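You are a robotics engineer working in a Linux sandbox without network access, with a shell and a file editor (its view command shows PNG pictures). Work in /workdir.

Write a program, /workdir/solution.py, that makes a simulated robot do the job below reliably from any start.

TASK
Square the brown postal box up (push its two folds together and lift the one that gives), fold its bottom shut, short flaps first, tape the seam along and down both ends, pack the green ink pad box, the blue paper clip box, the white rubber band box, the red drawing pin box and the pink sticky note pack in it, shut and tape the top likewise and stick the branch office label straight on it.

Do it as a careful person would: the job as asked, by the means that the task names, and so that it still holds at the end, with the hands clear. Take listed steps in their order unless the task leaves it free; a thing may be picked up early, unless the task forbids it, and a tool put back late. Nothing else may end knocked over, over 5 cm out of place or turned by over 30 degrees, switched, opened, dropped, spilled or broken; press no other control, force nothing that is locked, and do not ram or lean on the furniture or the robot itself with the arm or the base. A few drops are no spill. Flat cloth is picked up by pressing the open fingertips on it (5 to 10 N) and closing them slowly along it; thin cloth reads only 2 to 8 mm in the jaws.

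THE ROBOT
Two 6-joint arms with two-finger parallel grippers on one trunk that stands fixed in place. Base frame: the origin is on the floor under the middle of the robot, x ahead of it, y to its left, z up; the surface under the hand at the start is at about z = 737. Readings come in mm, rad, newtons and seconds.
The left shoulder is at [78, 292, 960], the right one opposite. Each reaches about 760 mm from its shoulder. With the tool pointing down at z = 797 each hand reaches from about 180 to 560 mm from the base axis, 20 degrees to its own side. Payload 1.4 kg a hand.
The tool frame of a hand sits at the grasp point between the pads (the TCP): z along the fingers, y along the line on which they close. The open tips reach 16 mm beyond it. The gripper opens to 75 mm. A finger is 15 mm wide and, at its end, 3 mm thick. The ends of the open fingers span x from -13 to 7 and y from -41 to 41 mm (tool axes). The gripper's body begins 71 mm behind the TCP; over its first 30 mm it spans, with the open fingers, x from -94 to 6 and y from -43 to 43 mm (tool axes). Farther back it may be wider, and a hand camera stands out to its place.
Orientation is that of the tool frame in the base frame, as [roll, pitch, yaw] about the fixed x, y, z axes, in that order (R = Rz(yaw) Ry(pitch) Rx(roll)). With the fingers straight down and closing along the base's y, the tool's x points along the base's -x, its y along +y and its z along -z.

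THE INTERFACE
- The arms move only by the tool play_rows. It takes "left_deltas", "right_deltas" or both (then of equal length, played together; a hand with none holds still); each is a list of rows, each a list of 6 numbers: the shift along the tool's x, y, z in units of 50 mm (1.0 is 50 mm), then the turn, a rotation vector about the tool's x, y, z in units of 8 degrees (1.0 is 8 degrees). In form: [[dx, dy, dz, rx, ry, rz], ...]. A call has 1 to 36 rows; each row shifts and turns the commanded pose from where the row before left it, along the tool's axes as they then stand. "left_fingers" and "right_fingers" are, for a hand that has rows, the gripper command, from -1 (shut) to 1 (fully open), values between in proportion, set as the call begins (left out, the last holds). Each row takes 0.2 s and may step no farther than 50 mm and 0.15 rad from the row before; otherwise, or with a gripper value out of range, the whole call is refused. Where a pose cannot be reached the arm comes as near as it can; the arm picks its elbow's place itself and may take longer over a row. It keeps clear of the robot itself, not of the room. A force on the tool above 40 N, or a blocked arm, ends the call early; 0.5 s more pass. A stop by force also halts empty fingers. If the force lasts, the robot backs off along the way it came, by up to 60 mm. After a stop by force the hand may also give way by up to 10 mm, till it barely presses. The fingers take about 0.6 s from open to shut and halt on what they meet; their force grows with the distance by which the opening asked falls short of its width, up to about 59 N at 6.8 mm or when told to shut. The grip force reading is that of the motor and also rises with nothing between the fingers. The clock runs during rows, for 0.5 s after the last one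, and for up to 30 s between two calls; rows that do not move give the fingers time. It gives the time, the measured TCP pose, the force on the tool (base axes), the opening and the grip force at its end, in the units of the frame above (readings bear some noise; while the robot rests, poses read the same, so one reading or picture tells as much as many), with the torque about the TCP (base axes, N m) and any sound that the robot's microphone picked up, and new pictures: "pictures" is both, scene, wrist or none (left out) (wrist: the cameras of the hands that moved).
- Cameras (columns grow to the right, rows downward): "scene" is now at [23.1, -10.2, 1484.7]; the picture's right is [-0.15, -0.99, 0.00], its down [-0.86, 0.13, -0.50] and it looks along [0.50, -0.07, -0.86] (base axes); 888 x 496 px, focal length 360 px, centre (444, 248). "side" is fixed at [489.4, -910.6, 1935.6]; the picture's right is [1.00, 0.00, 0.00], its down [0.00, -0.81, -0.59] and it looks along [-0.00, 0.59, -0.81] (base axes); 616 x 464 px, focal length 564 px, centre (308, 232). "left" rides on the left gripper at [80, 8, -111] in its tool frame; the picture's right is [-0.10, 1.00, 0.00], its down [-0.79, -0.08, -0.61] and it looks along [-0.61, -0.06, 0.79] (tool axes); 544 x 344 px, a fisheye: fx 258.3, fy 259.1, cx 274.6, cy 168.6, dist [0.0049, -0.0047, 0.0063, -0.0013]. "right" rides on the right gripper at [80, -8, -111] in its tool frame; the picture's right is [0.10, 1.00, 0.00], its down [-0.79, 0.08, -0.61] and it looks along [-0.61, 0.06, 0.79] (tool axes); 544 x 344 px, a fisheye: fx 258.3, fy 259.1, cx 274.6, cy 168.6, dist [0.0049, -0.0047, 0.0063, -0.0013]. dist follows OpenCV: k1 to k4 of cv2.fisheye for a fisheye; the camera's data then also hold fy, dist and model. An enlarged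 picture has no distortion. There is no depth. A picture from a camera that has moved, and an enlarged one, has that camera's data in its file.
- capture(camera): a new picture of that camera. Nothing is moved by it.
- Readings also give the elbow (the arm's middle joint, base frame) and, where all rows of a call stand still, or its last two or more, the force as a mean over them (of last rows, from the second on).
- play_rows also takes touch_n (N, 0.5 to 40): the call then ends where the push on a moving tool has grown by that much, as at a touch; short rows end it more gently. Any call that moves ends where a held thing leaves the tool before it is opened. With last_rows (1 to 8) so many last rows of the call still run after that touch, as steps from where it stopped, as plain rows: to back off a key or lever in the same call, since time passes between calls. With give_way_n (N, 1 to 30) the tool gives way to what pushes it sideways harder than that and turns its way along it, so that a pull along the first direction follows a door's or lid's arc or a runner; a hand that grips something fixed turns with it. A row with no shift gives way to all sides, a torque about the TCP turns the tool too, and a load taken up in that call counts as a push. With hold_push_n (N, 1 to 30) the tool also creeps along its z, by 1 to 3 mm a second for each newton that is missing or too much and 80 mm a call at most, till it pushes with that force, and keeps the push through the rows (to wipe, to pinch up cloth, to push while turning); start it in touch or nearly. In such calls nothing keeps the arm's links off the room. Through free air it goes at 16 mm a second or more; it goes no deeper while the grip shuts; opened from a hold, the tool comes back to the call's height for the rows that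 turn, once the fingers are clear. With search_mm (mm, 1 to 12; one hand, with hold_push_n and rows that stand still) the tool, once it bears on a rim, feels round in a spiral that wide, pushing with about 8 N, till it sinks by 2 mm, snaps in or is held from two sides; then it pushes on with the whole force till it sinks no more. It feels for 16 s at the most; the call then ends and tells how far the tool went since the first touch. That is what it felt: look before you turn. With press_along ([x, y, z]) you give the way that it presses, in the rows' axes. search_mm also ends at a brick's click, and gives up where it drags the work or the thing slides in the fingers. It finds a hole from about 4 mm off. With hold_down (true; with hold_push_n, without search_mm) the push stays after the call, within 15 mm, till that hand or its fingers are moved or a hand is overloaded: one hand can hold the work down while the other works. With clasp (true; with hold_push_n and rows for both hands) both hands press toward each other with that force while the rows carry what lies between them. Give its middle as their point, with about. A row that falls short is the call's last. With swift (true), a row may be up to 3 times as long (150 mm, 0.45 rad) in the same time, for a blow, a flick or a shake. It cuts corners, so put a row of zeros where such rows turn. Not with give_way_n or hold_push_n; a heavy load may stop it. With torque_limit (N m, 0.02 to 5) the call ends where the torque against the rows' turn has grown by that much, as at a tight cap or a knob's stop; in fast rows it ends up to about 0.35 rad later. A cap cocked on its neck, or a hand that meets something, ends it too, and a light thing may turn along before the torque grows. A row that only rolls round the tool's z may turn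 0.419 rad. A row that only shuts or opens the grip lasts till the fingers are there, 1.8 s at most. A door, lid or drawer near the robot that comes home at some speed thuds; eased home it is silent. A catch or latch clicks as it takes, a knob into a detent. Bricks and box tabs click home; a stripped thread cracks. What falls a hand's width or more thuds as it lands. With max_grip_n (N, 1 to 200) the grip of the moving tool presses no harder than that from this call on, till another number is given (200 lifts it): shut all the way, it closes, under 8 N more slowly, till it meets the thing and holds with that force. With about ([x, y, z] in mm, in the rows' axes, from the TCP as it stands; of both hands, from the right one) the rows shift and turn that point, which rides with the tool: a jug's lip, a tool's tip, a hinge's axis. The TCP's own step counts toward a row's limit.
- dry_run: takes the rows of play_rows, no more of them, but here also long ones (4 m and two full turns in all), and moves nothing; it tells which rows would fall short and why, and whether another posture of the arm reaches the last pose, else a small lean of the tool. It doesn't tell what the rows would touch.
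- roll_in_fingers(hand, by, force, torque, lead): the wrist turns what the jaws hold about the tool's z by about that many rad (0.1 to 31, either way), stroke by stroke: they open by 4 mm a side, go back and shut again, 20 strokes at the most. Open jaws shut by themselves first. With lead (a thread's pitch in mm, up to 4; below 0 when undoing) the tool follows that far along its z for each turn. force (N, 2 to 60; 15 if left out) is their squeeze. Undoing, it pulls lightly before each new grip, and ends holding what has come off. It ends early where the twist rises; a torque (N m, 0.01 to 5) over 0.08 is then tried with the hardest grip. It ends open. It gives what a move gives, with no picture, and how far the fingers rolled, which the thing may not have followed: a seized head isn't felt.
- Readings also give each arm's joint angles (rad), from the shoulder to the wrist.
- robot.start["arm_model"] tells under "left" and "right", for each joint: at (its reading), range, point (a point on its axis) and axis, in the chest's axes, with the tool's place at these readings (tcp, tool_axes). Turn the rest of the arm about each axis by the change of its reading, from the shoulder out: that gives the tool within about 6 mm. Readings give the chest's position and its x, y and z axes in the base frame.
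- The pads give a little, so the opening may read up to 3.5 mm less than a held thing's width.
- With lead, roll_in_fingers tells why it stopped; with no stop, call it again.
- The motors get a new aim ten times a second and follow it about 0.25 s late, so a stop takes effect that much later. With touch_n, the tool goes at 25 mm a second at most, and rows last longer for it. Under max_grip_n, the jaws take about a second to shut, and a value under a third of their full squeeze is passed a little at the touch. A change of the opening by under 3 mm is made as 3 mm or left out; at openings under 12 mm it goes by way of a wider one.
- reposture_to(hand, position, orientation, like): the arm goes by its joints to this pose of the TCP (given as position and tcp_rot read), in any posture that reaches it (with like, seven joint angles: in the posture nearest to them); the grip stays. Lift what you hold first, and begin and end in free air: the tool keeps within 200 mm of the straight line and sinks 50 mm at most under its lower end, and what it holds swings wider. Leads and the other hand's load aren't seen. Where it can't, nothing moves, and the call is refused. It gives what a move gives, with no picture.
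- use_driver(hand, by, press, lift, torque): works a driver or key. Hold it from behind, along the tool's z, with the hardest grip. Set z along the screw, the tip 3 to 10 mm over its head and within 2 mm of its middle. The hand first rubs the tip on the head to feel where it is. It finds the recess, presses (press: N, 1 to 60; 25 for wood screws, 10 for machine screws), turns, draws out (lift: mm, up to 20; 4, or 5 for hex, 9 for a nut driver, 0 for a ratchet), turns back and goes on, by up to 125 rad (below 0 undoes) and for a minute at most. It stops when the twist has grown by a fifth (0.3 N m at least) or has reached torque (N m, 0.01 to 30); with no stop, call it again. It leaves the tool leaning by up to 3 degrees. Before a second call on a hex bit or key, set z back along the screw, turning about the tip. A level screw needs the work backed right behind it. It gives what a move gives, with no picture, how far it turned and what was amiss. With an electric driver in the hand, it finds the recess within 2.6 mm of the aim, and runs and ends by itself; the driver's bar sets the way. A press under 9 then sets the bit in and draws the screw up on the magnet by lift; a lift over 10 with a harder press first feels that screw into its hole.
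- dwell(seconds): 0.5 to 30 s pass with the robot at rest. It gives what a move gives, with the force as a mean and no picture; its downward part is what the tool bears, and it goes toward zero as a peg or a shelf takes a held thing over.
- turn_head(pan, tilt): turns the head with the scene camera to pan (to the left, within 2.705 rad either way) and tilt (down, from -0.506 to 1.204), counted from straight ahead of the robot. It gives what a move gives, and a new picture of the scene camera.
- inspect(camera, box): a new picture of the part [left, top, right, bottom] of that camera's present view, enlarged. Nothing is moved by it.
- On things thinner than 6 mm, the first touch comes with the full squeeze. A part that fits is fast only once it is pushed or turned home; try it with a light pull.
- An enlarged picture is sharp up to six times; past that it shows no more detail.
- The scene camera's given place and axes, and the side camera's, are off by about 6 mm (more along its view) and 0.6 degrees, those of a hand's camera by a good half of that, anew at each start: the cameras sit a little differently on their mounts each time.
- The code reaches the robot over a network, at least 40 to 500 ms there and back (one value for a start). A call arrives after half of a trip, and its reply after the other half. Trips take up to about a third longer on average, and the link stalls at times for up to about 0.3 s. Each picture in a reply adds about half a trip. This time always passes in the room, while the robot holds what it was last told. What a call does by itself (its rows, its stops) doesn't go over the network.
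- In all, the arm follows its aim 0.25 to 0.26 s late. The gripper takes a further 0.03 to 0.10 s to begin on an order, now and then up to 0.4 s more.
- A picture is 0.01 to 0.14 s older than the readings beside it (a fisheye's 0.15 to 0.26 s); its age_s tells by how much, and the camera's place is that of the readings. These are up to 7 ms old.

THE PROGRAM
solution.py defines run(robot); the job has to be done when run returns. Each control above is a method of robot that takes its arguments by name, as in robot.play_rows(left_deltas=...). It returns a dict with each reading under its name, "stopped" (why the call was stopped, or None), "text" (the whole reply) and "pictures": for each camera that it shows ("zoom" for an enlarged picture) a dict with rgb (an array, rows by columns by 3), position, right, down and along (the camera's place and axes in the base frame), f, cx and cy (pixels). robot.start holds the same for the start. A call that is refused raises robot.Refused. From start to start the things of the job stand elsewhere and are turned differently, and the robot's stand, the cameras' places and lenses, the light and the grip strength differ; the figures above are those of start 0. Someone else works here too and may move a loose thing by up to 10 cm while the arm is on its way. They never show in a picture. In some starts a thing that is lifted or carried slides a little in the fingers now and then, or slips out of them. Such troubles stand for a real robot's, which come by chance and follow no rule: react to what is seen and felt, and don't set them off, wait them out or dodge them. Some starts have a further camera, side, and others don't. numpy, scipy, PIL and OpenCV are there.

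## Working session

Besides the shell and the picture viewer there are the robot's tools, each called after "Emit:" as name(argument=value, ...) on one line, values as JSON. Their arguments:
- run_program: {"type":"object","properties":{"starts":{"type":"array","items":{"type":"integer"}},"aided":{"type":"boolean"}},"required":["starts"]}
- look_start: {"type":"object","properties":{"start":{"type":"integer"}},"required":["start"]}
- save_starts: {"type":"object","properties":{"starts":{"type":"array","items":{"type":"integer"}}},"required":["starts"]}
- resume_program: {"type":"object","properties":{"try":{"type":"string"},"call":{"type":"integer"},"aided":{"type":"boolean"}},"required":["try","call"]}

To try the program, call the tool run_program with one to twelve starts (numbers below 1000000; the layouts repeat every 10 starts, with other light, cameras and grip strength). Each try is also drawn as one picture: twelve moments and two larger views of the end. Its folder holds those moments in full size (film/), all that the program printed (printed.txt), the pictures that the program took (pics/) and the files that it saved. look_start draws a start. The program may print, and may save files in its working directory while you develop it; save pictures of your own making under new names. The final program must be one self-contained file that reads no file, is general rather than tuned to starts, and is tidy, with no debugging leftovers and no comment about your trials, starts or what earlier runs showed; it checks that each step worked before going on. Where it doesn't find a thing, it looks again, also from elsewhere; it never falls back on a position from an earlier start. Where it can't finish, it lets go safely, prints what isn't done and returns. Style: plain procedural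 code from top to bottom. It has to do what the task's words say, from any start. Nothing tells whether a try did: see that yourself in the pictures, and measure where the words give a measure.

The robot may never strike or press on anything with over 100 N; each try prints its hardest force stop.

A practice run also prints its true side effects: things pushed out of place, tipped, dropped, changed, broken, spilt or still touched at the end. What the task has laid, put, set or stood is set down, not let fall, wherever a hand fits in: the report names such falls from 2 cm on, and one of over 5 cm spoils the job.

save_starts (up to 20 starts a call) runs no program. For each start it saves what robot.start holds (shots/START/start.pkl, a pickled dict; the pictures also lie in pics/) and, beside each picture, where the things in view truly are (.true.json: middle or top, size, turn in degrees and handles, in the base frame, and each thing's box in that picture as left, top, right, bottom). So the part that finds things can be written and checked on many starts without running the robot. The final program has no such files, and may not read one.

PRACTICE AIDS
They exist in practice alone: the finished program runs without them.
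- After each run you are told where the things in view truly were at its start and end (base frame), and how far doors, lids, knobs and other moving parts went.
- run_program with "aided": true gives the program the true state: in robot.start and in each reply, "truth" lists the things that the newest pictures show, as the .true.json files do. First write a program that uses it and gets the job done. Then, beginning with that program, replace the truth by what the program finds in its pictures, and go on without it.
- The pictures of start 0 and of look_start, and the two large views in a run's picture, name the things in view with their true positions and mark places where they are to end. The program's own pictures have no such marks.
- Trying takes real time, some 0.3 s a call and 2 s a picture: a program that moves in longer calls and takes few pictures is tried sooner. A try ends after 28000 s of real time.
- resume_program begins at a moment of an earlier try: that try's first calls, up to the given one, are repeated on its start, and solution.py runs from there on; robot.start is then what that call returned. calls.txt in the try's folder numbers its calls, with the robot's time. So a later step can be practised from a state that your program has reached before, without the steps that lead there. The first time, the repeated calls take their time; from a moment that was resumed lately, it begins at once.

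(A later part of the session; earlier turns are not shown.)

```bash
cd /workdir && cat src/62_carry.py && cat src/80_label.py
```

```text
# ---------------------------------------------------------------- turning and tipping the box between both hands

def middle(box):
    """The height of the walls' middle over the table."""
    return 78.5 if box.lying else 47.3 if box.lower_flaps else 121.5


def limp(box):
    """Whether the box is still a mere tube, which shears."""
    return not box.lower_flaps and box.angles[2] < 20


def moved(box, place, tip=0):
    """The box as it will be at another place, tipped away from the robot by 0, 90 or 180 degrees."""
    box = SimpleNamespace(**{**vars(box), "place": place})
    if tip and not box.lying:
        box.lower_flaps, box.angles = 90, 90 * WALLS
    box.lying ^= tip == 90
    return box


def within_table(points):
    """How far points lie within what is known of the table."""
    return min(cv2.pointPolygonTest(S.table_top, (float(x), float(y)), True) for x, y, _ in points)


LATTICE = np.mgrid[-1:1:5j, -1:1:7j, -1:1:5j].reshape(3, -1).T


def box_room(box, poses):
    """The room that the box has at these poses of its middle, the last of them on the table."""
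    low, high = extent(box)
    body = (low + high) / 2 + LATTICE * (high - low) / 2 - middle(box) * Z
    swept = np.array([centre + body @ R.T for centre, R in poses])
    return min(room_round(swept, ("box",), 5).min(), within_table(swept[-1, [0, 4, 30, 34, -35, -31, -5, -1]]) + 45)


def sweep(box, place, tip):
    """The box's poses on its way to a place, and the room that it has on this way."""
    end, poses = moved(box, place, tip), []
    for share in np.linspace(0, 1, 7):
        x, y, _, yaw = box.place + (place - box.place) * share
        height = middle(box) * cos(tip * share) + middle(end) * sin(tip * share)
        poses.append((vec(x, y, S.table + height), turn(Z, yaw) @ turn(Y, tip * share)))
    return poses, box_room(box, poses[1:]) + max(5, 8 - box_room(box, poses[:1]))


def plan_pinch(poses, point, side, heading, dip, hand):
    """A hand pinches a flap that points along -x in the first of these poses, and takes it through the others."""
    tool = pointing(side * heading, 0, -90 * side)
    held = [Aim(centre + R @ point, R @ turn(Y, max(dip - 15 * i, 0)) @ tool, gap=0) for i, (centre, R) in enumerate(poses)]
    free = [[opened(shifted(held[end], -back * poses[end][1][:, 0]), 44) for back in (62, 0)] for end in (0, -1)]
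    lifted = [shifted(aim, 8 * Z) for aim in held[1:]]
    return rate({hand: free[0] + held[:1] + lifted + [pushing(held[-1], -1.5 * Z)] + free[1][::-1]}, ("box",), hand)


def plan_raising(box, place):
    """One hand pinches the upper flap of the lying box and stands it on its far end."""
    poses, room = sweep(box, place, 90)
    flap = vec(-88, -150 * cos(box.angles[0]), 150 * sin(box.angles[0]) - 73)
    styles = by_preference((25, 40, 10, 52), (0, 10, 20), (0, 40), HANDS[::-1]) if room > -4 else []
    plan = easiest(plan_pinch(poses, flap - SIDE[hand] * along * Y, SIDE[hand], heading, dip, hand) for heading, dip, along, hand in styles)
    return plan._replace(ease=min(plan.ease, room))


def plan_leading(box, place):
    """One hand leads the standing box by one of its upright flaps."""
    poses, room = sweep(box, place, 0)

    def plans(angle, outward, hinge, along):
        turned = [(centre, R @ turn(Z, outward) @ turn(Y, 90)) for centre, R in poses]
        for heading, side, hand in itertools.product((35, 55, 15), (1, -1), HANDS):
            yield plan_pinch(turned, vec(-88, -side * along, hinge - 42 * sin(angle)), side, heading, 0, hand)
    flaps = zip(box.angles[1:], (180, 0, -90, 90), (77, 77, 112, 112), (25, 25, 0, 0))
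    plan = easiest((plan for flap in flaps if flap[0] < 19 and room > -4 for plan in plans(*flap)), enough=5)
    return plan._replace(ease=min(plan.ease, room))


def wall_tools(hand, grips, swinging):
    """The ways in which a hand can set its shut fingertips on a wall.

    They grip the card only if they stand nearly square to it, and let it swing only if they touch it with a corner.
    """
    inward, rolls = SIDE[hand] * Y, range(-30, 151, 15)
    slants = range(25, 76, 10) if not grips else (17,) if swinging else (8, 17)
    spins = vec(-35, -15, 15, 35, 145, 165, 195, 215) if grips and swinging else np.arange(0, 360, 30)
    tools = np.array([axes(cos(slant) * inward + sin(slant) * (cos(roll) * X - sin(roll) * Z), inward) for slant in slants for roll in rolls])
    tools = (tools[:, None] @ turn(Z, spins[:, None])).reshape(-1, 3, 3)
    balls, radii = (HAND_BALLS[:, :3] - TIP) @ tools.transpose(0, 2, 1), HAND_BALLS[:, 3]
    return tools[((balls @ inward + radii < 0) | (balls @ Z - radii > 85) & (not swinging)).all(1)]


def corner_tools(hand, spin):
    """The ways in which a hand can set its open fingers astride the corner of the upright box that lies spin off its y axis."""
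    inward, leans = SIDE[hand] * Y, (-0.05, 0.15, 0.35, 0.6, 0.9, 1.3, 1.8)
    pointings = [unit(a * (inward + X) + b * (inward - X) - Z) for a in leans for b in leans]
    tools = np.array([axes(z, np.cross(across, z)) for z in pointings for across in (X, -X)])
    balls = np.vstack([HAND_BALLS] + [(FINGER_BALLS[3:] + vec(0, 22, 0, 0)) * vec(1, side, 1, 1) for side in (1, -1)])
    centres = ((balls[:, :3] - TIP) @ tools.transpose(0, 2, 1) - 118 * inward + 75 * Z) @ turn(Z, spin).T
    return tools[(distance(Solid(NIL, np.eye(3), vec(78.5, 113.5, 160)), centres) - balls[:, 3]).min(1) > -6]


# Of two hands on opposite walls, one has to grip; the other merely pushes.
SLIDING_TOOLS, SWINGING_TOOLS = [[{hand: wall_tools(hand, hand == gripping, swinging) for hand in HANDS} for gripping in HANDS]
                                 for swinging in (False, True)]
CORNER_TOOLS = {spin: {hand: corner_tools(hand, spin) for hand in HANDS} for spin in (-33, 33)}


def plan_clasp(stations, room, tools, spin, width, force=7, opening=0):
    """Both hands squeeze the box between them, along its y axis turned by spin, and take the point midway through the stations."""
    stations = np.array(stations[:1] * 2 + stations + stations[-1:] * 2)
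    turns, free = turn(Z, stations[:, 3:] + spin), np.pad(np.zeros(len(stations) - 4), 2, "linear_ramp", end_values=2)[:, None]
    plan = Plan(min(room, 12), {})
    for hand in sorted(HANDS, key=lambda hand: len(tools[hand])):
        inwards, R, best = turns @ (SIDE[hand] * Y), turns @ tools[hand][:, None], Plan(-np.inf, {})
        points = stations[:, :3] - inwards * (width / 2 + 1.5) - (free > 1) * (16 * inwards + (14 + opening) * R[..., 2])
        corners = vec(0, 0, 15) + vec(8, 3, 0) * np.tanh(8 * SIDE[hand] * tools[hand][:, 1])
        margins = joints_at(hand, points - dot(R, corners[:, None, None]), R)[1].min(1)
        for i in np.argsort(-margins)[:40]:
            if min(margins[i], plan.ease) <= max(best.ease, -8):
                break
            aims = [Aim(*pose, corners[i], opening) for pose in zip(points[i], R[i], force * inwards * (free == 0))]
            best = easiest((best, rate({hand: aims}, ("box",))), np.inf)
        plan = Plan(min(plan.ease, best.ease), {**plan.paths, **best.paths})
        if plan.ease < -8:
            break
    return plan


def plan_dragging(box, place):
    """Shut fingertips press lightly on the flat or half open box and draw it along."""
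    def plan(heading, dip, hand, near):
        touch = Aim(vec(-near, 85 - 150 * cos(box.angles[0]), 7 + 150 * sin(box.angles[0])), pointing(SIDE[hand] * heading, dip), -4 * Z, TIP, 0)
        here, there = aim_on(box.place, touch), aim_on(place, touch)
        pulling = pushing(there, there.force + 2 * unit(there.p - here.p))
        return rate({hand: [over(here, 40), over(here, 0), here, pulling, over(there, 0), over(there, 40)]}, ("box", "table"))
    plan = easiest(itertools.starmap(plan, by_preference((20, -20, 60), (80, 75), HANDS, (0, 35, 100 * (box.angles[0] < 6)))))
    return plan._replace(ease=min(plan.ease, sweep(box, place, 0)[1]))


def plan_clasping(box, place):
    """The box goes between two walls once its bottom is folded, and better by two corners once that is taped."""
    poses, room = sweep(box, place, 0)
    stations = [np.r_[centre + (28 if box.lower_flaps else 12) * Z, azimuth(R[:, 0])] for centre, R in poses]
    taped = box.lower_flaps or box.angles[1] == 90
    by_corners = easiest(plan_clasp(stations, room, tools, spin, 230, opening=44) for spin, tools in CORNER_TOOLS.items() if taped)
    if by_corners.ease >= min(room, 2):
        return by_corners
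    stations[-1][3] += np.clip(place[3] - box.place[3], -2, 2)  # it lags as it is turned
    ways = ((0, 227, 10 if box.lower_flaps else 8), (-90, 157, 7), (90, 157, 7))
    by_walls = easiest(plan_clasp(stations, room, tools, *way) for way in ways for tools in SLIDING_TOOLS)
    if box.lower_flaps:  # the fingertips may slip on the walls of a heavy box
        by_walls = by_walls._replace(ease=min(by_walls.ease, 0))
    return easiest((by_corners, by_walls))


def plan_sliding(box, place):
    """A limp box can only be led by a flap; one with an open top is best led so, too."""
    if box.lying:
        return plan_dragging(box, place)
    if limp(box):
        return plan_leading(box, place)
    if box.lower_flaps:
        return easiest((way(box, place) for way in (plan_leading, plan_clasping)), enough=2)
    return easiest((way(box, place) for way in (plan_clasping, plan_leading)), enough=-3)


def plan_overturning(box, place):
    """Lifted off its middle by shut fingertips, the box swings past its side. It is then rolled over its bottom edge."""
    arc = [vec(-105, 0, 190)] + [vec(143 * sin(angle) - 78.5, 0, 143 * cos(angle)) for angle in (-8, 8, 22, 36, 50, 63)]
    stations = [np.r_[spot_on(box.place, vec(-50, 0, middle(box) - 22)), box.place[3]]] + [np.r_[spot_on(place, point), place[3]] for point in arc]
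    room = sweep(box, place, 0)[1]
    return easiest(plan_clasp(stations, room, tools, 0, 227, 9) for tools in SWINGING_TOOLS)


MOVES = {0: plan_sliding, 90: plan_raising, 180: plan_overturning}


def best_place(near, sway, *eases, tries=500):
    """A place about as far as sway from near, at which the least of these measures of ease is high enough, or highest."""
    random, leaders, eases = S.random, [Plan(-np.inf, {}, near)] * 4, list(eases)
    for attempt in range(tries):
        refining = attempt > tries / 5 and attempt % 2
        centre = leaders[random.integers(4)].choice if refining else near
        place, least = centre + sway * random.normal(size=4) * random.choice((0.1, 0.3) if refining else (1, 1.8)) * min(1, attempt / 40), np.inf
        rival = next((i for i, leader in enumerate(leaders) if (abs(leader.choice - place) <= sway).all()), -1)
        for ease in eases:
            least = min(least, ease(place))
            if least <= leaders[rival].ease:
                break
        else:
            leaders[rival] = Plan(least, {}, place)
            leaders.sort(key=lambda leader: -leader.ease)
        if leaders[0].ease >= 10 - 5 * attempt / tries:
            break
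    return leaders[0]


def place_for(yaw, uses, tip=0):
    """A place about where the box lay flat, at which the plans in uses are easy; if tip is given, it is tipped there."""
    eases = [lambda place, use=use: use(moved(S.box, place, tip)).ease for use in (plan_standing, *uses)]
    eases += [lambda place: MOVES[tip](S.box, place).ease] * bool(tip)
    if S.box.lying and not tip:  # it can only be drawn along as it lies
        return feasible(best_place(S.box.place, vec(35, 25, 0, 0), *eases, tries=200))
    return feasible(best_place(np.r_[S.home[:3], yaw], vec(45, 55, 0, 15), *eases))


def plan_standing(box):
    return Plan(box_room(box, [(box.place[:3] + middle(box) * Z, turn(Z, box.place[3]))]), {})


def next_stage(goal):
    """The goal, or a place on the way to it, to which the box can be slid in one move."""
    def first_leg(place):
        return plan_sliding(S.box, place).ease

    def second_leg(place):
        return plan_sliding(moved(S.box, place), goal).ease

    def headway(place):
        return (norm((goal - here) * (1, 1, 0, 2)) - norm((goal - place) * (1, 1, 0, 2))) / 4 - 8

    here, sway = S.box.place, vec(30, 30, 0, 10 * (not S.box.lying))
    places = [here + (goal - here) * share for share in (1, 0.55, 0.35)]
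    stage = easiest((Plan(first_leg(place), {}, place) for place in places), enough=4)
    if stage.ease < 2:
        stage = easiest((stage, best_place(places[1], sway, first_leg, second_leg, tries=60)))
    if stage.ease < -2:
        stage = easiest((stage, best_place(places[2], sway, headway, first_leg, tries=120)))
    return feasible(stage).choice


def bring_box(yaw, *uses, enough=5):
    """Slide the box, in stages if need be, to a place where the plans in uses are easy; yaw is about how it has to stand."""
    goal, overshoot, nudges = None, 0, 0
    for _ in range(7):
        ease = min(use(S.box).ease for use in uses)
        if ease < enough:
            goal = goal or place_for(yaw, uses)
        if ease >= enough or ease >= max(min(goal.ease - 3, 3) - 2 * nudges, -3):
            feasible(Plan(ease, {}))  # DEV
            return
        stage = next_stage(goal.choice - overshoot)
        nudge = norm(stage - S.box.place) < 25
        carry(stage)
        overshoot, nudges = np.clip(S.box.place - stage, -8, 8) * nudge, nudges + nudge
    raise Failed("the box did not get to where it can be worked on")


def carry(place, tip=0):
    """Take the box to a place, tipping it on the way, and see how it has come to stand."""
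    paths = approach(lambda: MOVES[tip](S.box, place), 12 * WALLS * limp(S.box))
    start, stances = S.box.place, [moved(S.box, place, angle) for angle in range(0, tip + 1, 90)]
    if len(paths) == 2:
        carry_clasped(paths)
    elif tip or not S.box.lying:
        carry_pinched(paths)
    else:
        move(part(paths, 1), mm=9)
    note_box(**vars(stances[-1]))
    look_at_box(12 * WALLS * limp(S.box), others=stances[:-1])
    if not tip and norm(S.box.place - place) > max(15, 0.7 * norm(start - place)):
        raise Failed("the box did not come along")


def carry_clasped(paths):
    width = norm(paths["left"][1].p - paths["right"][1].p) - 2
    for first, end, rest in ((1, 3, 1), (3, 4, 4), (4, 7, 0), (7, -2, 2)):
        move(part(paths, first, end), mm=9, deg=4, rest=rest)
        print("   span %.1f" % (span() - width), end="")  # DEV
        if not -16 < span() - width < 16 + paths["left"][0].gap / 3:
            break
    trace("carried")  # DEV
    holds = {hand: S.arm[hand].aim for hand in HANDS}
    move({hand: [shifted(aim, NIL), shifted(aim, -16 * unit(aim.force) - (14 + aim.gap) * aim.R[:, 2])] for hand, aim in holds.items()}, mm=12)


def carry_pinched(paths):
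    hand, = paths
    move(part(paths, 1, 2), mm=15)
    fingers(hand, 0, rows=5, max_grip_n=25)
    gripped = 1 < gap(hand) < 9
    if gripped:
        move(part(paths, 3, -2), mm=14, deg=5)
    trace("raised")  # DEV
    fingers(hand, 44)
    move({hand: [paths[hand][-1 if gripped else 0]]})
# ---------------------------------------------------------------- labelling
# Aims are in the label's frame. It is taken by the end that overhangs its feeder.

def label_grip(heading, roll, dip):
    point = vec(-43 - min(abs(heading) / 6, 7), -20 * sin(heading) ** 3, LABEL_HEIGHT + 1)
    return Aim(point, turn(Y, dip) @ pointing(heading, 0, roll), NIL, TIP - 3 * X, 30)


def dip_of(grip):
    """By how much a grip bends the label's end up."""
    return np.degrees(np.arccos(abs(grip.R[2, 1])))


def peeling(grip):
    return [shifted(grip, vec(-32, 0, 12)), grip] + [opened(shifted(grip, vec(x, 0, z)), 0) for x, z in ((0, 25), (-10, 60), (-20, 130))]


def laying(grip):
    """The label's free end comes down first; the fingers then slide off the other end."""
    slopes = np.linspace(dip_of(grip) + 14, dip_of(grip) / 3.5, 3)
    down = [opened(shifted(grip, vec(96 * (1 - cos(slope)), 0, 96 * sin(slope))), 0) for slope in slopes]
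    return [over(down[0], 35), *down] + [opened(shifted(down[-1], vec(x, 0, z)), 10) for x, z in ((0, 0), (-32, 0), (-36, 25))]


def hanging_label(grip, bends=np.zeros((1, 2))):
    """The outline of the label as it hangs from the fingers, in the tool's frame, for each row of further droop and twist."""
    droop, twist = bends.T[..., None, None]
    slopes = droop * vec(0, 0, 1, 1, 1)[:, None] + vec(0, 0, 4, 10, 17)[:, None]
    lengths = np.diff(np.r_[grip.p[0], -57, np.linspace(grip.p[0], 57, 4)])[:, None]
    spine = np.cumsum(lengths * (cos(slopes) * X - sin(slopes) * Z), 1)
    across = cos(twist) * Y + sin(twist) * Z
    outline = np.hstack([spine + (38 - grip.p[1]) * across, (spine - (38 + grip.p[1]) * across)[:, ::-1]])
    return outline @ turn(Y, -dip_of(grip)) @ grip.R + grip.at


def dabbing(place, tool, along, across):
    """Shut fingertips press on spots all over the label, from its free end on."""
    spots = [(35, 8), *itertools.product(np.linspace(49, -49, along), np.linspace(28, -28, across))]
    return [Aim(spot_on(place, vec(x, y, LABEL_HEIGHT + 1)), tool, -6 * Z, TIP + 5 * X, 0) for x, y in spots]


def label_place(box, spin=90):
    """The label goes lengthwise on the far flap."""
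    return np.r_[spot_on(box.place, vec(34, 0, 95 - LABEL_HEIGHT)), box.place[3] + spin]


def plan_labelling(box):
    """The ways of laying the label and of pressing it down; the choice is the grips in taking and in laying it."""
    def picking(grip):
        plan = rate(paths_on(S.place[LABEL.name], {"right": peeling(grip)}), (LABEL.name, "box"), grip)
        return plan._replace(ease=min(plan.ease, room_beside(box_solid(box), plan.paths)))

    def putting(grip, place):
        plan = rate(paths_on(place, {"right": laying(grip)}), ("box",), (place, grip))
        return plan._replace(ease=min(plan.ease, room_beside(box_solid(box), plan.paths) + 12))

    def plan(*style):
        grips = [label_grip(*style, dip) for dip in (24, 34, 44, 52)]
        places = [label_place(box, spin) for spin in (90, -90)]
        pick, put = easiest(map(picking, grips)), easiest(itertools.starmap(putting, itertools.product(grips, places)))
        if min(pick.ease, put.ease) < -4:
            return Plan(min(pick.ease, put.ease), {})
        dabs = (dabbing(put.choice[0], pointing(*pose), 2, 2) for pose in by_preference((-60, -30, -90, 0, -120, 30), (55, 42, 30)))
        dab = easiest(rate({"left": aims, "right": put.paths["right"][3:4] + [resting("right")] * 4}, ("box",)) for aims in dabs)
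        S.style = style, dip_of(pick.choice), dip_of(put.choice[1]), put.choice[0][3] - box.place[3]  # DEV
        return Plan(min(pick.ease, put.ease, dab.ease), {**dab.paths, **put.paths}, (pick.choice, put.choice[1]))
    # Coming from the side, the fingers' broad backs have to face away from the feeder.
    styles = itertools.product(sorted(range(-77, 78, 7), key=abs), (90, -90))
    return easiest(plan(heading, roll) for heading, roll in styles if heading * roll < 45 * 90)


def take_label():
    look_for(LABEL, "right")
    look_at_box()
    bring_box(azimuth(S.home) + 15, plan_labelling, enough=0)
    _, S.labelling, (first_grip, grip) = feasible(plan_labelling(S.box))
    print("   style", S.style)  # DEV
    reach_for(LABEL, "right", first_grip, peeling(first_grip)[0].p - first_grip.p + 45 * Z)
    way = [aim_on(S.place[LABEL.name], aim) for aim in peeling(first_grip)]
    move({"right": way[:2]}, mm=10)
    settle("right")
    S.arm["right"].load = Load(LABEL, grip, 0, NIL, np.c_[hanging_label(grip)[0, 2:-2], [15] * 6])
    for squeeze in (6, 200):  # slowly at first, lest a fingertip strike the feeder's edge
        fingers("right", 0, rows=7, max_grip_n=squeeze)
    move({"right": way[2:]}, mm=8)


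def whiteness(views, points):
    """How much these points look like the label's paper, in the view that shows them best."""
    papers = [cv2.dilate(np.float32(likeness(view, WHITE) * ~arm_mask(view)), np.ones((7, 7))) for view in views]
    return max(sample(paper, project(view, points[None])).mean() for view, paper in zip(views, papers))


def lay_label():
    arm = S.arm["right"]
    if not arm.load:
        take_label()
    grip, way, pressing = arm.load.grip, S.labelling["right"], S.labelling["left"][0]
    travel({"right": way[0], "left": resting("left")}, pace=0.7)
    tool, outline = feel("right", NIL), hanging_label(grip)[0]
    blank = tool.p + (0.8 * outline[2:-2] + 0.2 * outline.mean(0)) @ tool.R.T
    views = [close_up("scene", blank.mean(0), 130)]
    try:
        views += look_at({"left": blank.mean(0)}, 265)
    except Failed:  # where the left hand has no room, the scene camera's picture has to do
        travel({"left": resting("left")})
    print("   label white %.2f" % whiteness(views, blank), end="")  # DEV
    seat = seat_in_jaws(views, lambda bends: rim(hanging_label(grip, bends)), vec(9, 6, 9, 20, 12, 12), 0.25)
    trace("label")  # DEV
    if whiteness(views, blank) < 0.3:
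        arm.load = None
        raise Failed("the label is not in the fingers")
    way = [reseated(aim, seat * (1, 0, 1, 1)) for aim in way]
    move({"right": way[:4]}, mm=7)
    arm.load = None
    with contextlib.suppress(Failed):  # the free end sticks by now, pressed or not
        travel({"left": over(pressing, 50)}, rest=0)
        move({"left": [over(pressing, 0), pressing]}, mm=10)
    move({"right": way[4:5]}, rest=2)
    move({"right": way[5:]}, mm=7)
    move({"left": [over(S.arm["left"].aim, rise) for rise in (0, 40)]})


def check_label():
    """See that the label lies straight on the box; returns its place."""
    for attempt in range(3):
        centre = spot_on(label_place(S.box), LABEL_HEIGHT * Z)
        views = look_at({hand: centre for hand in HANDS}, 300, attempt) + [close_up("scene", centre, 220)]
        place = find(LABEL, views, label_place(S.box)[:3], 70) if fit_box(views, RIGID) else None
        trace("labelled")  # DEV
        if place is not None and abs(wrap(place[3] - S.box.place[3], 90)) < 10:
            return place
    raise Failed("the label is not seen to lie straight on the box")


def press_label():
    place = check_label()
    dabs = (dabbing(place, pointing(*pose), 7, 4) for pose in by_preference((-30, -60, 0, -90), (65, 55, 42, 30)))
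    first, *spots = feasible(easiest(rate({"left": aims}, ("box",)) for aims in dabs)).paths["left"]
    travel({"left": over(first, 50), "right": resting("right")})
    strokes = [aim for spot in spots for aim in (over(spot, 7), over(spot, 0), spot, spot, over(spot, 7))]
    move({"left": strokes + [over(spots[-1], 50)]}, mm=20)
    check_label()
```

```bash
cd /workdir && cat src/55_things.py && cat src/45_survey.py
```

```text
# ---------------------------------------------------------------- finding the things

def block(x, y, length, width, bottom, top):
    """The top and the sides of an upright block."""
    lid = vec(x, y, top) + np.array([(-1, -1, 0), (1, -1, 0), (1, 1, 0), (-1, 1, 0)]) * vec(length, width, 0) / 2
    drop = (top - bottom) * Z
    return [lid] + [np.array([a, b, b - drop, a - drop]) for a, b in zip(lid, np.roll(lid, 1, 0)) if top > bottom]


def circle(centre, radius):
    return centre + 1.02 * radius * level(np.arange(0, 360, 30))


def rim(line):
    """A closed line, as thin faces."""
    after = np.roll(line, 1, -2)
    return np.stack([line, after, after + 0.01, line + 0.01], -2)


def ring(centre, radius):
    return list(rim(circle(centre, radius)))


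# A thing in its own frame: its tint, the patches that have this tint, its faces and the blocks that it fills.
# A tint is log(red / green) and log(blue / green) less those of the table's wood.
Thing = namedtuple("Thing", "name tint patches faces blocks")
RED, WHITE = (0.72, 0.24), (-0.18, 0.28)


def packet(name, tint, length, width, height):
    faces = block(0, 0, length, width, 0, height)
    return Thing(name, tint, faces[:1], faces, [(0, 0, length, width, 0, height)])


GREEN_BOX = packet("green ink pad box", (-0.8, -0.08), 84, 52, 22)
BLUE_BOX = packet("blue paper clip box", (-0.52, 0.76), 72, 46, 26)
WHITE_BOX = packet("white rubber band box", WHITE, 70, 48, 30)
RED_BOX = packet("red drawing pin box", RED, 60, 44, 28)
PINK_PACK = packet("pink sticky note pack", (0.27, 0.46), 52, 40, 32)
GOODS = (GREEN_BOX, BLUE_BOX, WHITE_BOX, RED_BOX, PINK_PACK)
BOARD_HEIGHT = 8
HUB, HANDLE = vec(36.5, 8.5, 54), (-93.5, -17.7, 120, 20, 12, 46)
GUN = Thing("tape gun", RED, [circle(HUB, 36), block(*HANDLE)[0]], block(*HANDLE) + ring(HUB, 36) + ring(HUB, 54),
            [HANDLE, *[(36.5, 8.5, *size, 0, 56) for size in ((106, 50), (86, 86), (50, 106))], (115, -35, 76, 54, 0, 56)])
LABEL_HEIGHT, FEEDER = 75, (26, 0, 118, 120, 0, 76)
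STICKY_END = (-52, 0, 60, 126, 50, 92)  # with a wide berth, since it clings to whatever grazes it
LABEL_FACES = block(0, 0, 114, 76, LABEL_HEIGHT, LABEL_HEIGHT)
LABEL = Thing("branch office label", WHITE, LABEL_FACES, LABEL_FACES, [FEEDER, STICKY_END])


RIGID, WALLS, FLAPS = np.zeros(5), vec(1, 0, 0, 0, 0), vec(0, 1, 1, 1, 1)
SPRUNG_BACK = np.r_[[np.inf] * 5, 58, 58, 96, 96]  # no flap stays folded any farther by itself


def carton(lying, lower_flaps, taped=False):
    """The postal box's shape, long side along y. Its values: the walls' angle, then the near, far, right and left upper flaps'."""
    def faces(values):
        shear, near, far, right, left = values.T[..., None]
        slant = 150 * (sin(shear) * X - cos(shear) * Y)
        first = 110 * Y - (75 * X + 0 * slant if lying else slant / 2)
        corners = [first, first - 220 * Y, first - 220 * Y + slant, first + slant]
        quads = []
        for a, b, rim, upper_flap in zip(corners, corners[1:] + corners[:1], (45.5, 41.5) * 2, (near, right, far, left)):
            run = unit(b - a)
            inward = np.cross(Z, run)
            a, b = a - 2.5 * inward, b - 2.5 * inward
            quads.append((a - rim * Z, b - rim * Z, b + rim * Z, a + rim * Z))
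            for up, angle in ((Z, upper_flap), (-Z, lower_flaps)):
                flap = 76 * (cos(angle) * up + sin(angle) * inward)
                hinge = a + rim * up + 2.5 * run, b + rim * up - 2.5 * run
                quads.append((*hinge, hinge[1] + flap, hinge[0] + flap))
        if taped:
            quads.append([corner + 0 * slant for corner in block(0, 0, 48, 226, 47.3, 47.3)[0]])
        quads = np.array(quads).transpose(2, 0, 1, 3)
        return quads @ turn(Y, 90) + 78.5 * Z if lying else quads + (47.3 if lower_flaps else 121.5) * Z
    return faces


def spot_on(place, point):
    """A point of a thing's own frame in the base frame; a place is x, y, z and yaw."""
    return place[:3] + point @ turn(Z, place[3]).T


def aim_on(place, aim):
    """An aim of a thing's own frame in the base frame."""
    c, s = cos(place[3]), sin(place[3])
    R = np.array([(c, -s, 0), (s, c, 0), (0, 0, 1)])
    return Aim(place[:3] + R @ aim.p, R @ aim.R, R @ aim.force, aim.at, aim.gap)


def paths_on(place, paths):
    return {hand: [aim_on(place, aim) for aim in aims] for hand, aims in paths.items()}


def solids_of(blocks, place):
    return [Solid(spot_on(place, vec(x, y, (bottom + top) / 2)), turn(Z, place[3]), vec(length, width, top - bottom) / 2)
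            for x, y, length, width, bottom, top in blocks]


def note(thing, place):
    S.place[thing.name], S.solids[thing.name] = place, solids_of(thing.blocks, place)


def extent(box):
    """The least and the greatest corner of the postal box, in its own frame."""
    corners = carton(box.lying, box.lower_flaps)(box.angles[None]).reshape(-1, 3)
    return corners.min(0), corners.max(0)


def shut(box):
    """Whether the long upper flaps stay down, which they do only when taped."""
    return min(box.angles[1:3]) > 70


def box_solid(box):
    low, high = extent(box)
    return solids_of([(*(low + high)[:2] / 2, *(high - low)[:2], low[2], high[2])], box.place)[0]


def note_box(**changes):
    """Record the postal box's place, stance or angles, and the room that it now takes."""
    vars(S.box).update(changes)
    S.solids["box"] = [box_solid(S.box)]


def behind_box(view, points):
    """Which points the postal box hides, if its place is known."""
    if "box" not in S.solids:
        return np.zeros(points.shape[:-1], bool)
    return hidden(view, points, placed(carton(S.box.lying, S.box.lower_flaps)(S.box.angles[None]), S.box.place[None])[0])


def tints(view):
    """Each pixel's tint and, third, its brightness, all against the wood and card in the picture."""
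    tone = cv2.transform(np.log(cv2.blur(view.rgb, (3, 3)) + np.float32(10)), np.array([(1, -1, 0), (0, -1, 1), [1 / 3] * 3]))
    wood = (abs(tone[..., 0] - 0.2) < 0.13) & (abs(tone[..., 1] + 0.33) < 0.18)
    return tone - (np.median(tone[wood], 0) if wood.any() else np.float32([0.19, -0.32, 4.85]))


def likeness(view, tint):
    """How much each pixel looks like a tint, from 0 to 1."""
    tone = tints(view)
    if tint == WHITE:
        return np.exp(-(norm(tone[..., :2] - tint) / 0.13) ** 2) * np.clip(3 * tone[..., 2] + 0.7, 0, 1)
    strength = np.clip(tone[..., :2] @ tint / dot(vec(*tint), tint), 0.65, 1.4)
    return np.exp(-(norm(tone[..., :2] - strength[..., None] * tint) / 0.16) ** 2)


def best_views(views, point, count):
    """The views that show most of what is round a point, and largest."""
    def worth(view):
        pixels = project(view, circle(point, 35)[None])
        shown = sample(np.float32(~arm_mask(view)), pixels) * ~behind_box(view, circle(point, 35))
        return shown.mean() ** 3 * cv2.contourArea(np.float32(pixels[0])) ** 0.5
    chosen = sorted(views, key=worth)[-count:]
    return [view for view in chosen if worth(view) >= 0.15 * worth(chosen[-1])]


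def find(thing, views, near, reach, rise=3):
    """The place of a thing within reach of a point on its ground, or None if the pictures do not show it."""
    cell = max(2, reach // 170)
    steps = np.arange(-reach - 170, reach + 170, cell)
    grid = near + steps[:, None, None] * Y + steps[:, None] * X
    raised = grid + np.mean([patch[0, 2] for patch in thing.patches]) * Z
    votes = seen = 0
    for view in views:
        shown = ~arm_mask(view)
        laid = sample(np.float32(np.dstack([likeness(view, thing.tint) * shown, shown])), project(view, raised))
        steepness = unit(view.p - raised)[..., 2] ** 2 * ~behind_box(view, raised)
        votes, seen = votes + laid[..., 0] * steepness, seen + laid[..., 1] * steepness
    votes = np.float32(votes / (seen + 0.05))
    best, guess = 0.25, None
    for yaw in range(-180, 180, 6) if thing is GUN else range(-90, 90, 6):
        inside = np.zeros((170 // cell * 2 + 1,) * 2, np.float32)
        for patch in thing.patches:
            cv2.fillConvexPoly(inside, np.int32((patch @ turn(Z, -yaw))[:, :2] / cell + len(inside) / 2), 1)
        around = cv2.dilate(inside, np.ones((12 // cell * 2 + 1,) * 2)) - inside
        match = cv2.filter2D(votes, -1, inside / inside.sum() - around / around.sum()) * (norm(grid - near) <= reach)
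        if match.max() > best:
            best, guess = match.max(), np.r_[grid.reshape(-1, 3)[match.argmax()], yaw]
    if guess is None:
        return None
    chosen = best_views(views, spot_on(guess, thing.patches[0].mean(0)), 5)
    place, _, quality = fit(chosen, lambda values: np.array([thing.faces]), guess, vec(5 + rise, 5 + rise, rise, 7), 300)
    if thing is LABEL:  # which end overhangs is told by how it lay before
        before = S.place.get(LABEL.name, np.zeros(4))[3]
        place[3] = before + wrap(place[3] - before, 180)
    print("   find", thing.name[:5], place, "m %.2f q %.2f" % (best, quality)) if rise < 10 or best < .45 or quality < .25 else None  # DEV
    return place if quality > max(0.12, 0.075 / best) else None


def look_at(points, reach, attempt=0, swings=None):
    """Pictures of a point for each hand in points, swung outward round it by one of its swings; further attempts give others."""
    aims = {hand: [S.arm[hand].aim if S.arm[hand].load else resting(hand)] for hand in HANDS if hand not in points}

    def plan(hand, dip, swing, roll, back):
        heading = azimuth(points[hand] - SHOULDER[hand]) + (0, 25, -25)[attempt % 3] + SIDE[hand] * swing
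        return rate({**aims, hand: [looking_at(points[hand], reach + back + 40 * attempt, heading, dip, heading + 180 + SIDE[hand] * roll)]})
    for hand in points:
        choices = by_preference((66, 58, 50, 42, 34, 26), (swings or {}).get(hand, (0, -15, 15, -30, 30)), (0, -30, 30), (0, 40, 80))
        aims = feasible(easiest((plan(hand, *choice) for choice in choices), enough=15)).paths
    return look_from({hand: aims[hand][0] for hand in points})


def look_for(thing, hand):
    """Find a thing anew near where it was last seen, from several sides if need be."""
    last = S.place[thing.name]
    for attempt in range(3):
        views = look_at({hand: last[:3] + 40 * Z}, 290, attempt) + [close_up("scene", last[:3], 240)]
        place = find(thing, views, last[:3], 130 + 60 * attempt)
        if place is not None and norm(place - last) > 20:  # it may have left the board, so its height is taken anew
            views += look_at({hand: place[:3] + 40 * Z}, 250, 1 + attempt % 2)
            place = find(thing, views, np.r_[place[:2], S.table + BOARD_HEIGHT / 2 * (thing in GOODS)], 30, rise=6)
        if place is not None:
            return note(thing, place)
    raise Failed(f"the {thing.name} was not found")


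def fit_box(views, leeway, reach=110, spin=30, others=()):
    """Fit the postal box to the pictures, as it is noted or in one of the other stances; leeway is that of its angles."""
    fits = [(fit(views, carton(box.lying, box.lower_flaps, shut(box)), np.r_[S.box.place[:2], S.table, S.box.place[3], box.angles],
                 np.r_[reach, reach, 3, spin, leeway], int(reach * spin * 2), SPRUNG_BACK), box) for box in (S.box, *others)]
    (values, _, quality), box = max(fits, key=lambda pair: pair[0].support)
    print("   box", values[[0, 1, 3, 4, 5, 6, 7, 8]].round().astype(int), "moved", (values[:4] - S.box.place)[[0, 1, 3]].round().astype(int), "q %.2f" % quality, "OTHER" * (box is not S.box), end=" ")  # DEV
    if quality > 0.13:
        note_box(place=vec(*values[:2], S.table, values[3]), angles=values[4:], lying=box.lying, lower_flaps=box.lower_flaps)
    return quality > 0.13


def look_at_box(leeway=RIGID, hands=HANDS, others=()):
    """Find the postal box anew, from several sides if need be, unless it has only just been seen."""
    if S.box_seen is S.reply:
        return
    for attempt in range(3):
        middle = S.solids["box"][0].centre
        views = look_at({hand: middle for hand in hands}, 380, (attempt + S.setbacks // 2) % 3)
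        if fit_box(views + [close_up("scene", middle, 240)], leeway, 110 + 30 * attempt, 30 + 20 * attempt, others):
            S.box_seen = S.reply
            return
    raise Failed("the postal box was not found as it should stand")


def card_solid(points):
    """The leaning instruction card, from the spots that stand high over the table."""
    points = points[(points[:, 2] > S.table + 90) & (points[:, 0] > 450)]
    if len(points) < 20:
        return S.solids["card"]
    trios = np.random.default_rng(0).choice(points, (300, 3))
    normals = unit(np.cross(trios[:, 1] - trios[:, 0], trios[:, 2] - trios[:, 0]) + 1e-6)
    on_plane = abs(dot(points - trios[:, :1], normals[:, None])) < 6
    points = points[on_plane[on_plane.sum(1).argmax()]]
    R = axes(np.linalg.svd(points - points.mean(0))[2][2], Z)
    low, high = (points @ R).min(0) - vec(130, 30, 3), (points @ R).max(0) + vec(30, 30, 3)
    face = Solid(R @ (low + high) / 2, R, (high - low) / 2)
    back = R[:, 2] * np.sign(R[0, 2])
    return [face._replace(centre=face.centre + 60 * back, half=face.half + 60 * Z)]


def survey():
    """Look round with both hands, calibrate, and find everything on the table."""
    views = []
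    for angles in SURVEY:
        poses = {hand: posture(hand, vec(*angles)) for hand in HANDS}
        views += look_from({hand: Aim(pose.p, pose.R, at=NIL) for hand, pose in poses.items()})
        if angles[1] < 0:  # with the arms drawn back, the scene camera sees most
            views += [close_up("scene", WORK_AREA + side * Y, 300) for side in (-250, 250)]
    S.views = views  # DEV
    take_stock(views, calibrate(views))


def take_stock(views, points):
    """Find the table, the things of the job and what stands round them in the survey's pictures."""
    low = points[abs(points[:, 2] - WORK_AREA[2] - 10) < 60, 2]
    ground = np.r_[WORK_AREA[:2], np.percentile(low, 7) - BOARD_HEIGHT]
    for thing in (GREEN_BOX, BLUE_BOX, PINK_PACK, RED_BOX, WHITE_BOX, GUN, LABEL):
        known = [S.place[good.name][:3] for good in GOODS if good.name in S.place]
        near, reach = (np.mean(known, 0), 220) if known and thing in GOODS else (ground + BOARD_HEIGHT * Z * (thing in GOODS), 680)
        place = find(thing, views, near, reach, rise=12)
        if place is None:
            raise Failed(f"the {thing.name} was not found")
        note(thing, place)
    S.table = np.median([S.place[good.name][2] - BOARD_HEIGHT for good in GOODS] + 2 * [S.place[GUN.name][2], S.place[LABEL.name][2]])
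    S.solids["card"] = card_solid(points)
    goods = np.array([S.place[good.name] for good in GOODS])
    board = np.r_[goods[:, :2].mean(0), S.table, np.median(goods[:, 3])]
    S.solids["wall"] = solids_of([(0, 410, 2000, 400, -500, 1000)], board)  # the room may end not far beyond the goods
    S.box = SimpleNamespace(place=vec(*(0.6 * board + 0.4 * S.place[GUN.name])[:3], 0), lying=True, lower_flaps=0, angles=2 * WALLS)
    if not fit_box(best_views(views, S.box.place[:3] - 75 * Y, 5), RIGID, 200, 45):
        raise Failed("the flat postal box was not found")
    note_homes()


def note_homes():
    S.home = np.r_[spot_on(S.box.place, -75 * Y), S.box.place[3]]
    S.gun_home, S.gun_rest, S.gun_taken = S.place[GUN.name], S.place[GUN.name], False
    # What lies on the table shows how far it reaches at least.
    feet = [spot_on(S.box.place, carton(True, 0)(S.box.angles[None]).reshape(-1, 3))]
    feet += [spot_on(S.place[thing.name], np.vstack(thing.faces)) for thing in GOODS + (GUN, LABEL)]
    feet += [card.centre + side * card.R[:, 1] for card in S.solids["card"] for side in (-120, 120)]
    S.table_top = cv2.convexHull(np.float32(np.vstack(feet)[:, :2]))
# ---------------------------------------------------------------- calibrating the arms and cameras

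# Joint angles from which either hand sees the table, varied enough to tell the errors of all joints apart.
SURVEY = [(21, 33, 61, 76, 81, 3), (32, 36, 77, 79, 123, 56), (6, 29, 80, 71, 109, 94), (7, 13, 131, 0, 61, 103),
          (-24, 14, 135, 17, 26, 83), (12, -48, 150, 32, 83, 80), (-10, 13, 88, 69, 98, 14), (27, 29, 92, 45, 66, -60),
          (15, 0, 131, 13, 63, -103), (60, 2, 153, 8, 150, -103), (45, 20, 127, 43, 142, -80), (5, 16, 85, 71, 88, -30)]
WORK_AREA = vec(480, 0, 750)


def landmarks(view, centre, up, half_up, half_across):
    """Distinct spots of a picture laid out on a plane: their places on it, their pixels and their descriptors."""
    points = centre + np.arange(-half_up, half_up)[:, None, None] * up + np.arange(-half_across, half_across)[:, None] * Y
    grey = sample(cv2.cvtColor(view.rgb, cv2.COLOR_RGB2GRAY), project(view, points))
    sift = cv2.SIFT_create(1200, contrastThreshold=0.012, edgeThreshold=8)
    spots = sift.detect(grey, cv2.erode((grey > 0).astype(np.uint8), np.ones((9, 9))))
    spots = list({spot.pt: spot for spot in spots if spot.size < 30}.values())
    for spot in spots:
        spot.angle = 0
    spots, descriptors = sift.compute(grey, spots)
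    flat = np.array([spot.pt for spot in spots]).reshape(-1, 2)
    places = points[0, 0] + flat @ np.array([Y, up])
    return SimpleNamespace(flat=flat, places=places, pixels=project(view, places), looks=descriptors)


def squared_gaps(a, b):
    return dot(a, a)[:, None] + dot(b, b) - 2 * a @ b.T


def matches(a, b):
    """Index pairs of the landmarks that two pictures share."""
    if min(len(a.flat), len(b.flat)) < 12:
        return []
    unlike = np.where(squared_gaps(a.flat, b.flat) < 170**2, squared_gaps(a.looks, b.looks), 1e9)
    nearest, two = unlike.argmin(1), np.partition(unlike, 1, axis=1)
    mutual = unlike.argmin(0)[nearest] == np.arange(len(nearest))
    mine = np.flatnonzero(mutual & (two[:, 0] < np.minimum(0.6 * two[:, 1], 220**2)))
    agree = cv2.findFundamentalMat(a.flat[mine], b.flat[nearest[mine]], cv2.FM_RANSAC, 1.5, 0.999)[1] if len(mine) >= 15 else None
    return [(i, nearest[i]) for i in mine[agree[:, 0] > 0]] if agree is not None and agree.sum() >= 13 else []


def tracks(views):
    """Spots seen in three pictures or more; for each sighting the spot's number, the view's, the pixel and a rough place."""
    spots = []
    for plane in ((WORK_AREA + 60 * X, X, 360, 660), (vec(780, 100, 870), unit(vec(0.4, 0, 1)), 240, 540)):
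        found = [landmarks(view, *plane) for view in views]
        groups = {}
        for a, b in itertools.combinations(range(len(views)), 2):
            for i, j in matches(found[a], found[b]):
                joined = groups.get((a, i), frozenset([(a, i)])) | groups.get((b, j), frozenset([(b, j)]))
                if len({view for view, _ in joined}) == len(joined):
                    groups.update(dict.fromkeys(joined, joined))
        spots += [[(view, found[view].pixels[i], found[view].places[i]) for view, i in group]
                  for group in set(groups.values()) if len(group) >= 3]
    if len(spots) < 40:
        raise Failed("too little of the table was seen to calibrate the arms")
    return [np.array(column) for column in zip(*[(spot, *seen) for spot, track in enumerate(spots) for seen in track])]


def view_slopes(view):
    """How a view's place (mm) and bearing (degrees) change with each of its errors."""
    if view.camera not in HANDS:
        return np.eye(6, 18, 6)
    tool = view.tool
    joints = np.hstack([np.radians(np.cross(tool.axes, view.p - tool.pivots)), tool.axes]).T
    tilts = np.hstack([np.radians(np.cross(np.eye(3), view.p - tool.pivots[0])), np.eye(3)]).T
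    return np.hstack([joints, np.kron(np.eye(2), tool.R), np.eye(6, 3), tilts])


def calibrate(views):
    """Bundle adjustment: find the errors with which all pictures agree. Returns the spots that were seen."""
    spot, index, pixels, places = tracks(views)
    rays = np.array([sight(views[i], pixel) for i, pixel in zip(index, pixels)])
    count = len(views)
    # The unknowns are the errors of the two arms and the scene camera, then a little joint noise for each picture.
    owners = np.eye(3)[[(HANDS + ("scene",)).index(view.camera) for view in views]]
    errors_of = np.hstack([np.kron(owners, np.eye(18)), np.kron(np.eye(count), np.eye(18, 6))]).reshape(count, 18, -1)
    usual = np.r_[np.ravel([USUAL_ERROR, USUAL_ERROR, NO_ERROR]), np.zeros(6 * count)]
    stiffness = 1 / np.r_[np.ravel([ERROR_SPREAD, ERROR_SPREAD, 2 * ERROR_SPREAD]), np.full(6 * count, 0.03)] ** 2
    unknowns = usual.copy()

    def per_spot(values):
        return np.add.reduceat(values, np.flatnonzero(np.diff(spot, prepend=-1)))

    points = per_spot(places) / np.bincount(spot)[:, None]
    for step in range(18):
        for view, error in zip(views, errors_of @ unknowns):
            place_view(view, error.reshape(3, 6))
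        offset = points[spot] - np.array([view.p for view in views])[index]
        seen = np.einsum("nij,nj->ni", np.array([view.R for view in views])[index], rays)
        miss = unit(offset) - seen
        trust = (norm(offset) > 60) / (1 + (norm(miss) / max(0.004, 0.1 * 0.6**step)) ** 2) ** (1 + (step > 7))
        weight = np.sqrt(trust)[:, None, None] / 0.002
        by_point = weight * (np.eye(3) - unit(offset)[:, :, None] * unit(offset)[:, None]) / norm(offset)[:, None, None]
        by_view = np.zeros((len(spot), 3, count, 6))
        by_view[np.arange(len(spot)), :, index] = np.dstack([-by_point, weight * np.radians(np.cross(np.eye(3), seen[:, None]))])
        rows = np.dstack([by_view.reshape(len(spot), 3, -1), weight * miss[..., None]])
        looseness = np.linalg.inv(per_spot(by_point @ by_point) + 1e-5 * np.eye(3))
        follow = looseness @ per_spot(by_point @ rows)
        rows = (rows - by_point @ follow[spot]).reshape(-1, 6 * count + 1)
        normal = rows.T @ rows
        slopes = np.vstack([view_slopes(view) @ own for view, own in zip(views, errors_of)])
        change = -np.linalg.solve(slopes.T @ normal[:-1, :-1] @ slopes + np.diag(stiffness),
                                  slopes.T @ normal[:-1, -1] + stiffness * (unknowns - usual)) * (step > 0)
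        unknowns += change
        points -= np.clip(follow @ np.r_[slopes @ change, 1], -60, 60)
    if np.median(norm(miss)) > 0.004:
        raise Failed("the pictures do not agree, so the arms are not calibrated")
    S.arm["left"].error, S.arm["right"].error, S.scene_error = unknowns[:54].reshape(3, 3, 6)
    for hand in HANDS:
        take_over(hand)
    S.fit = SimpleNamespace(miss=norm(miss), index=index)  # DEV
    return points[(per_spot(trust) > 0.6 * np.bincount(spot)) & (np.trace(looseness, axis1=1, axis2=2) < 25)]
```

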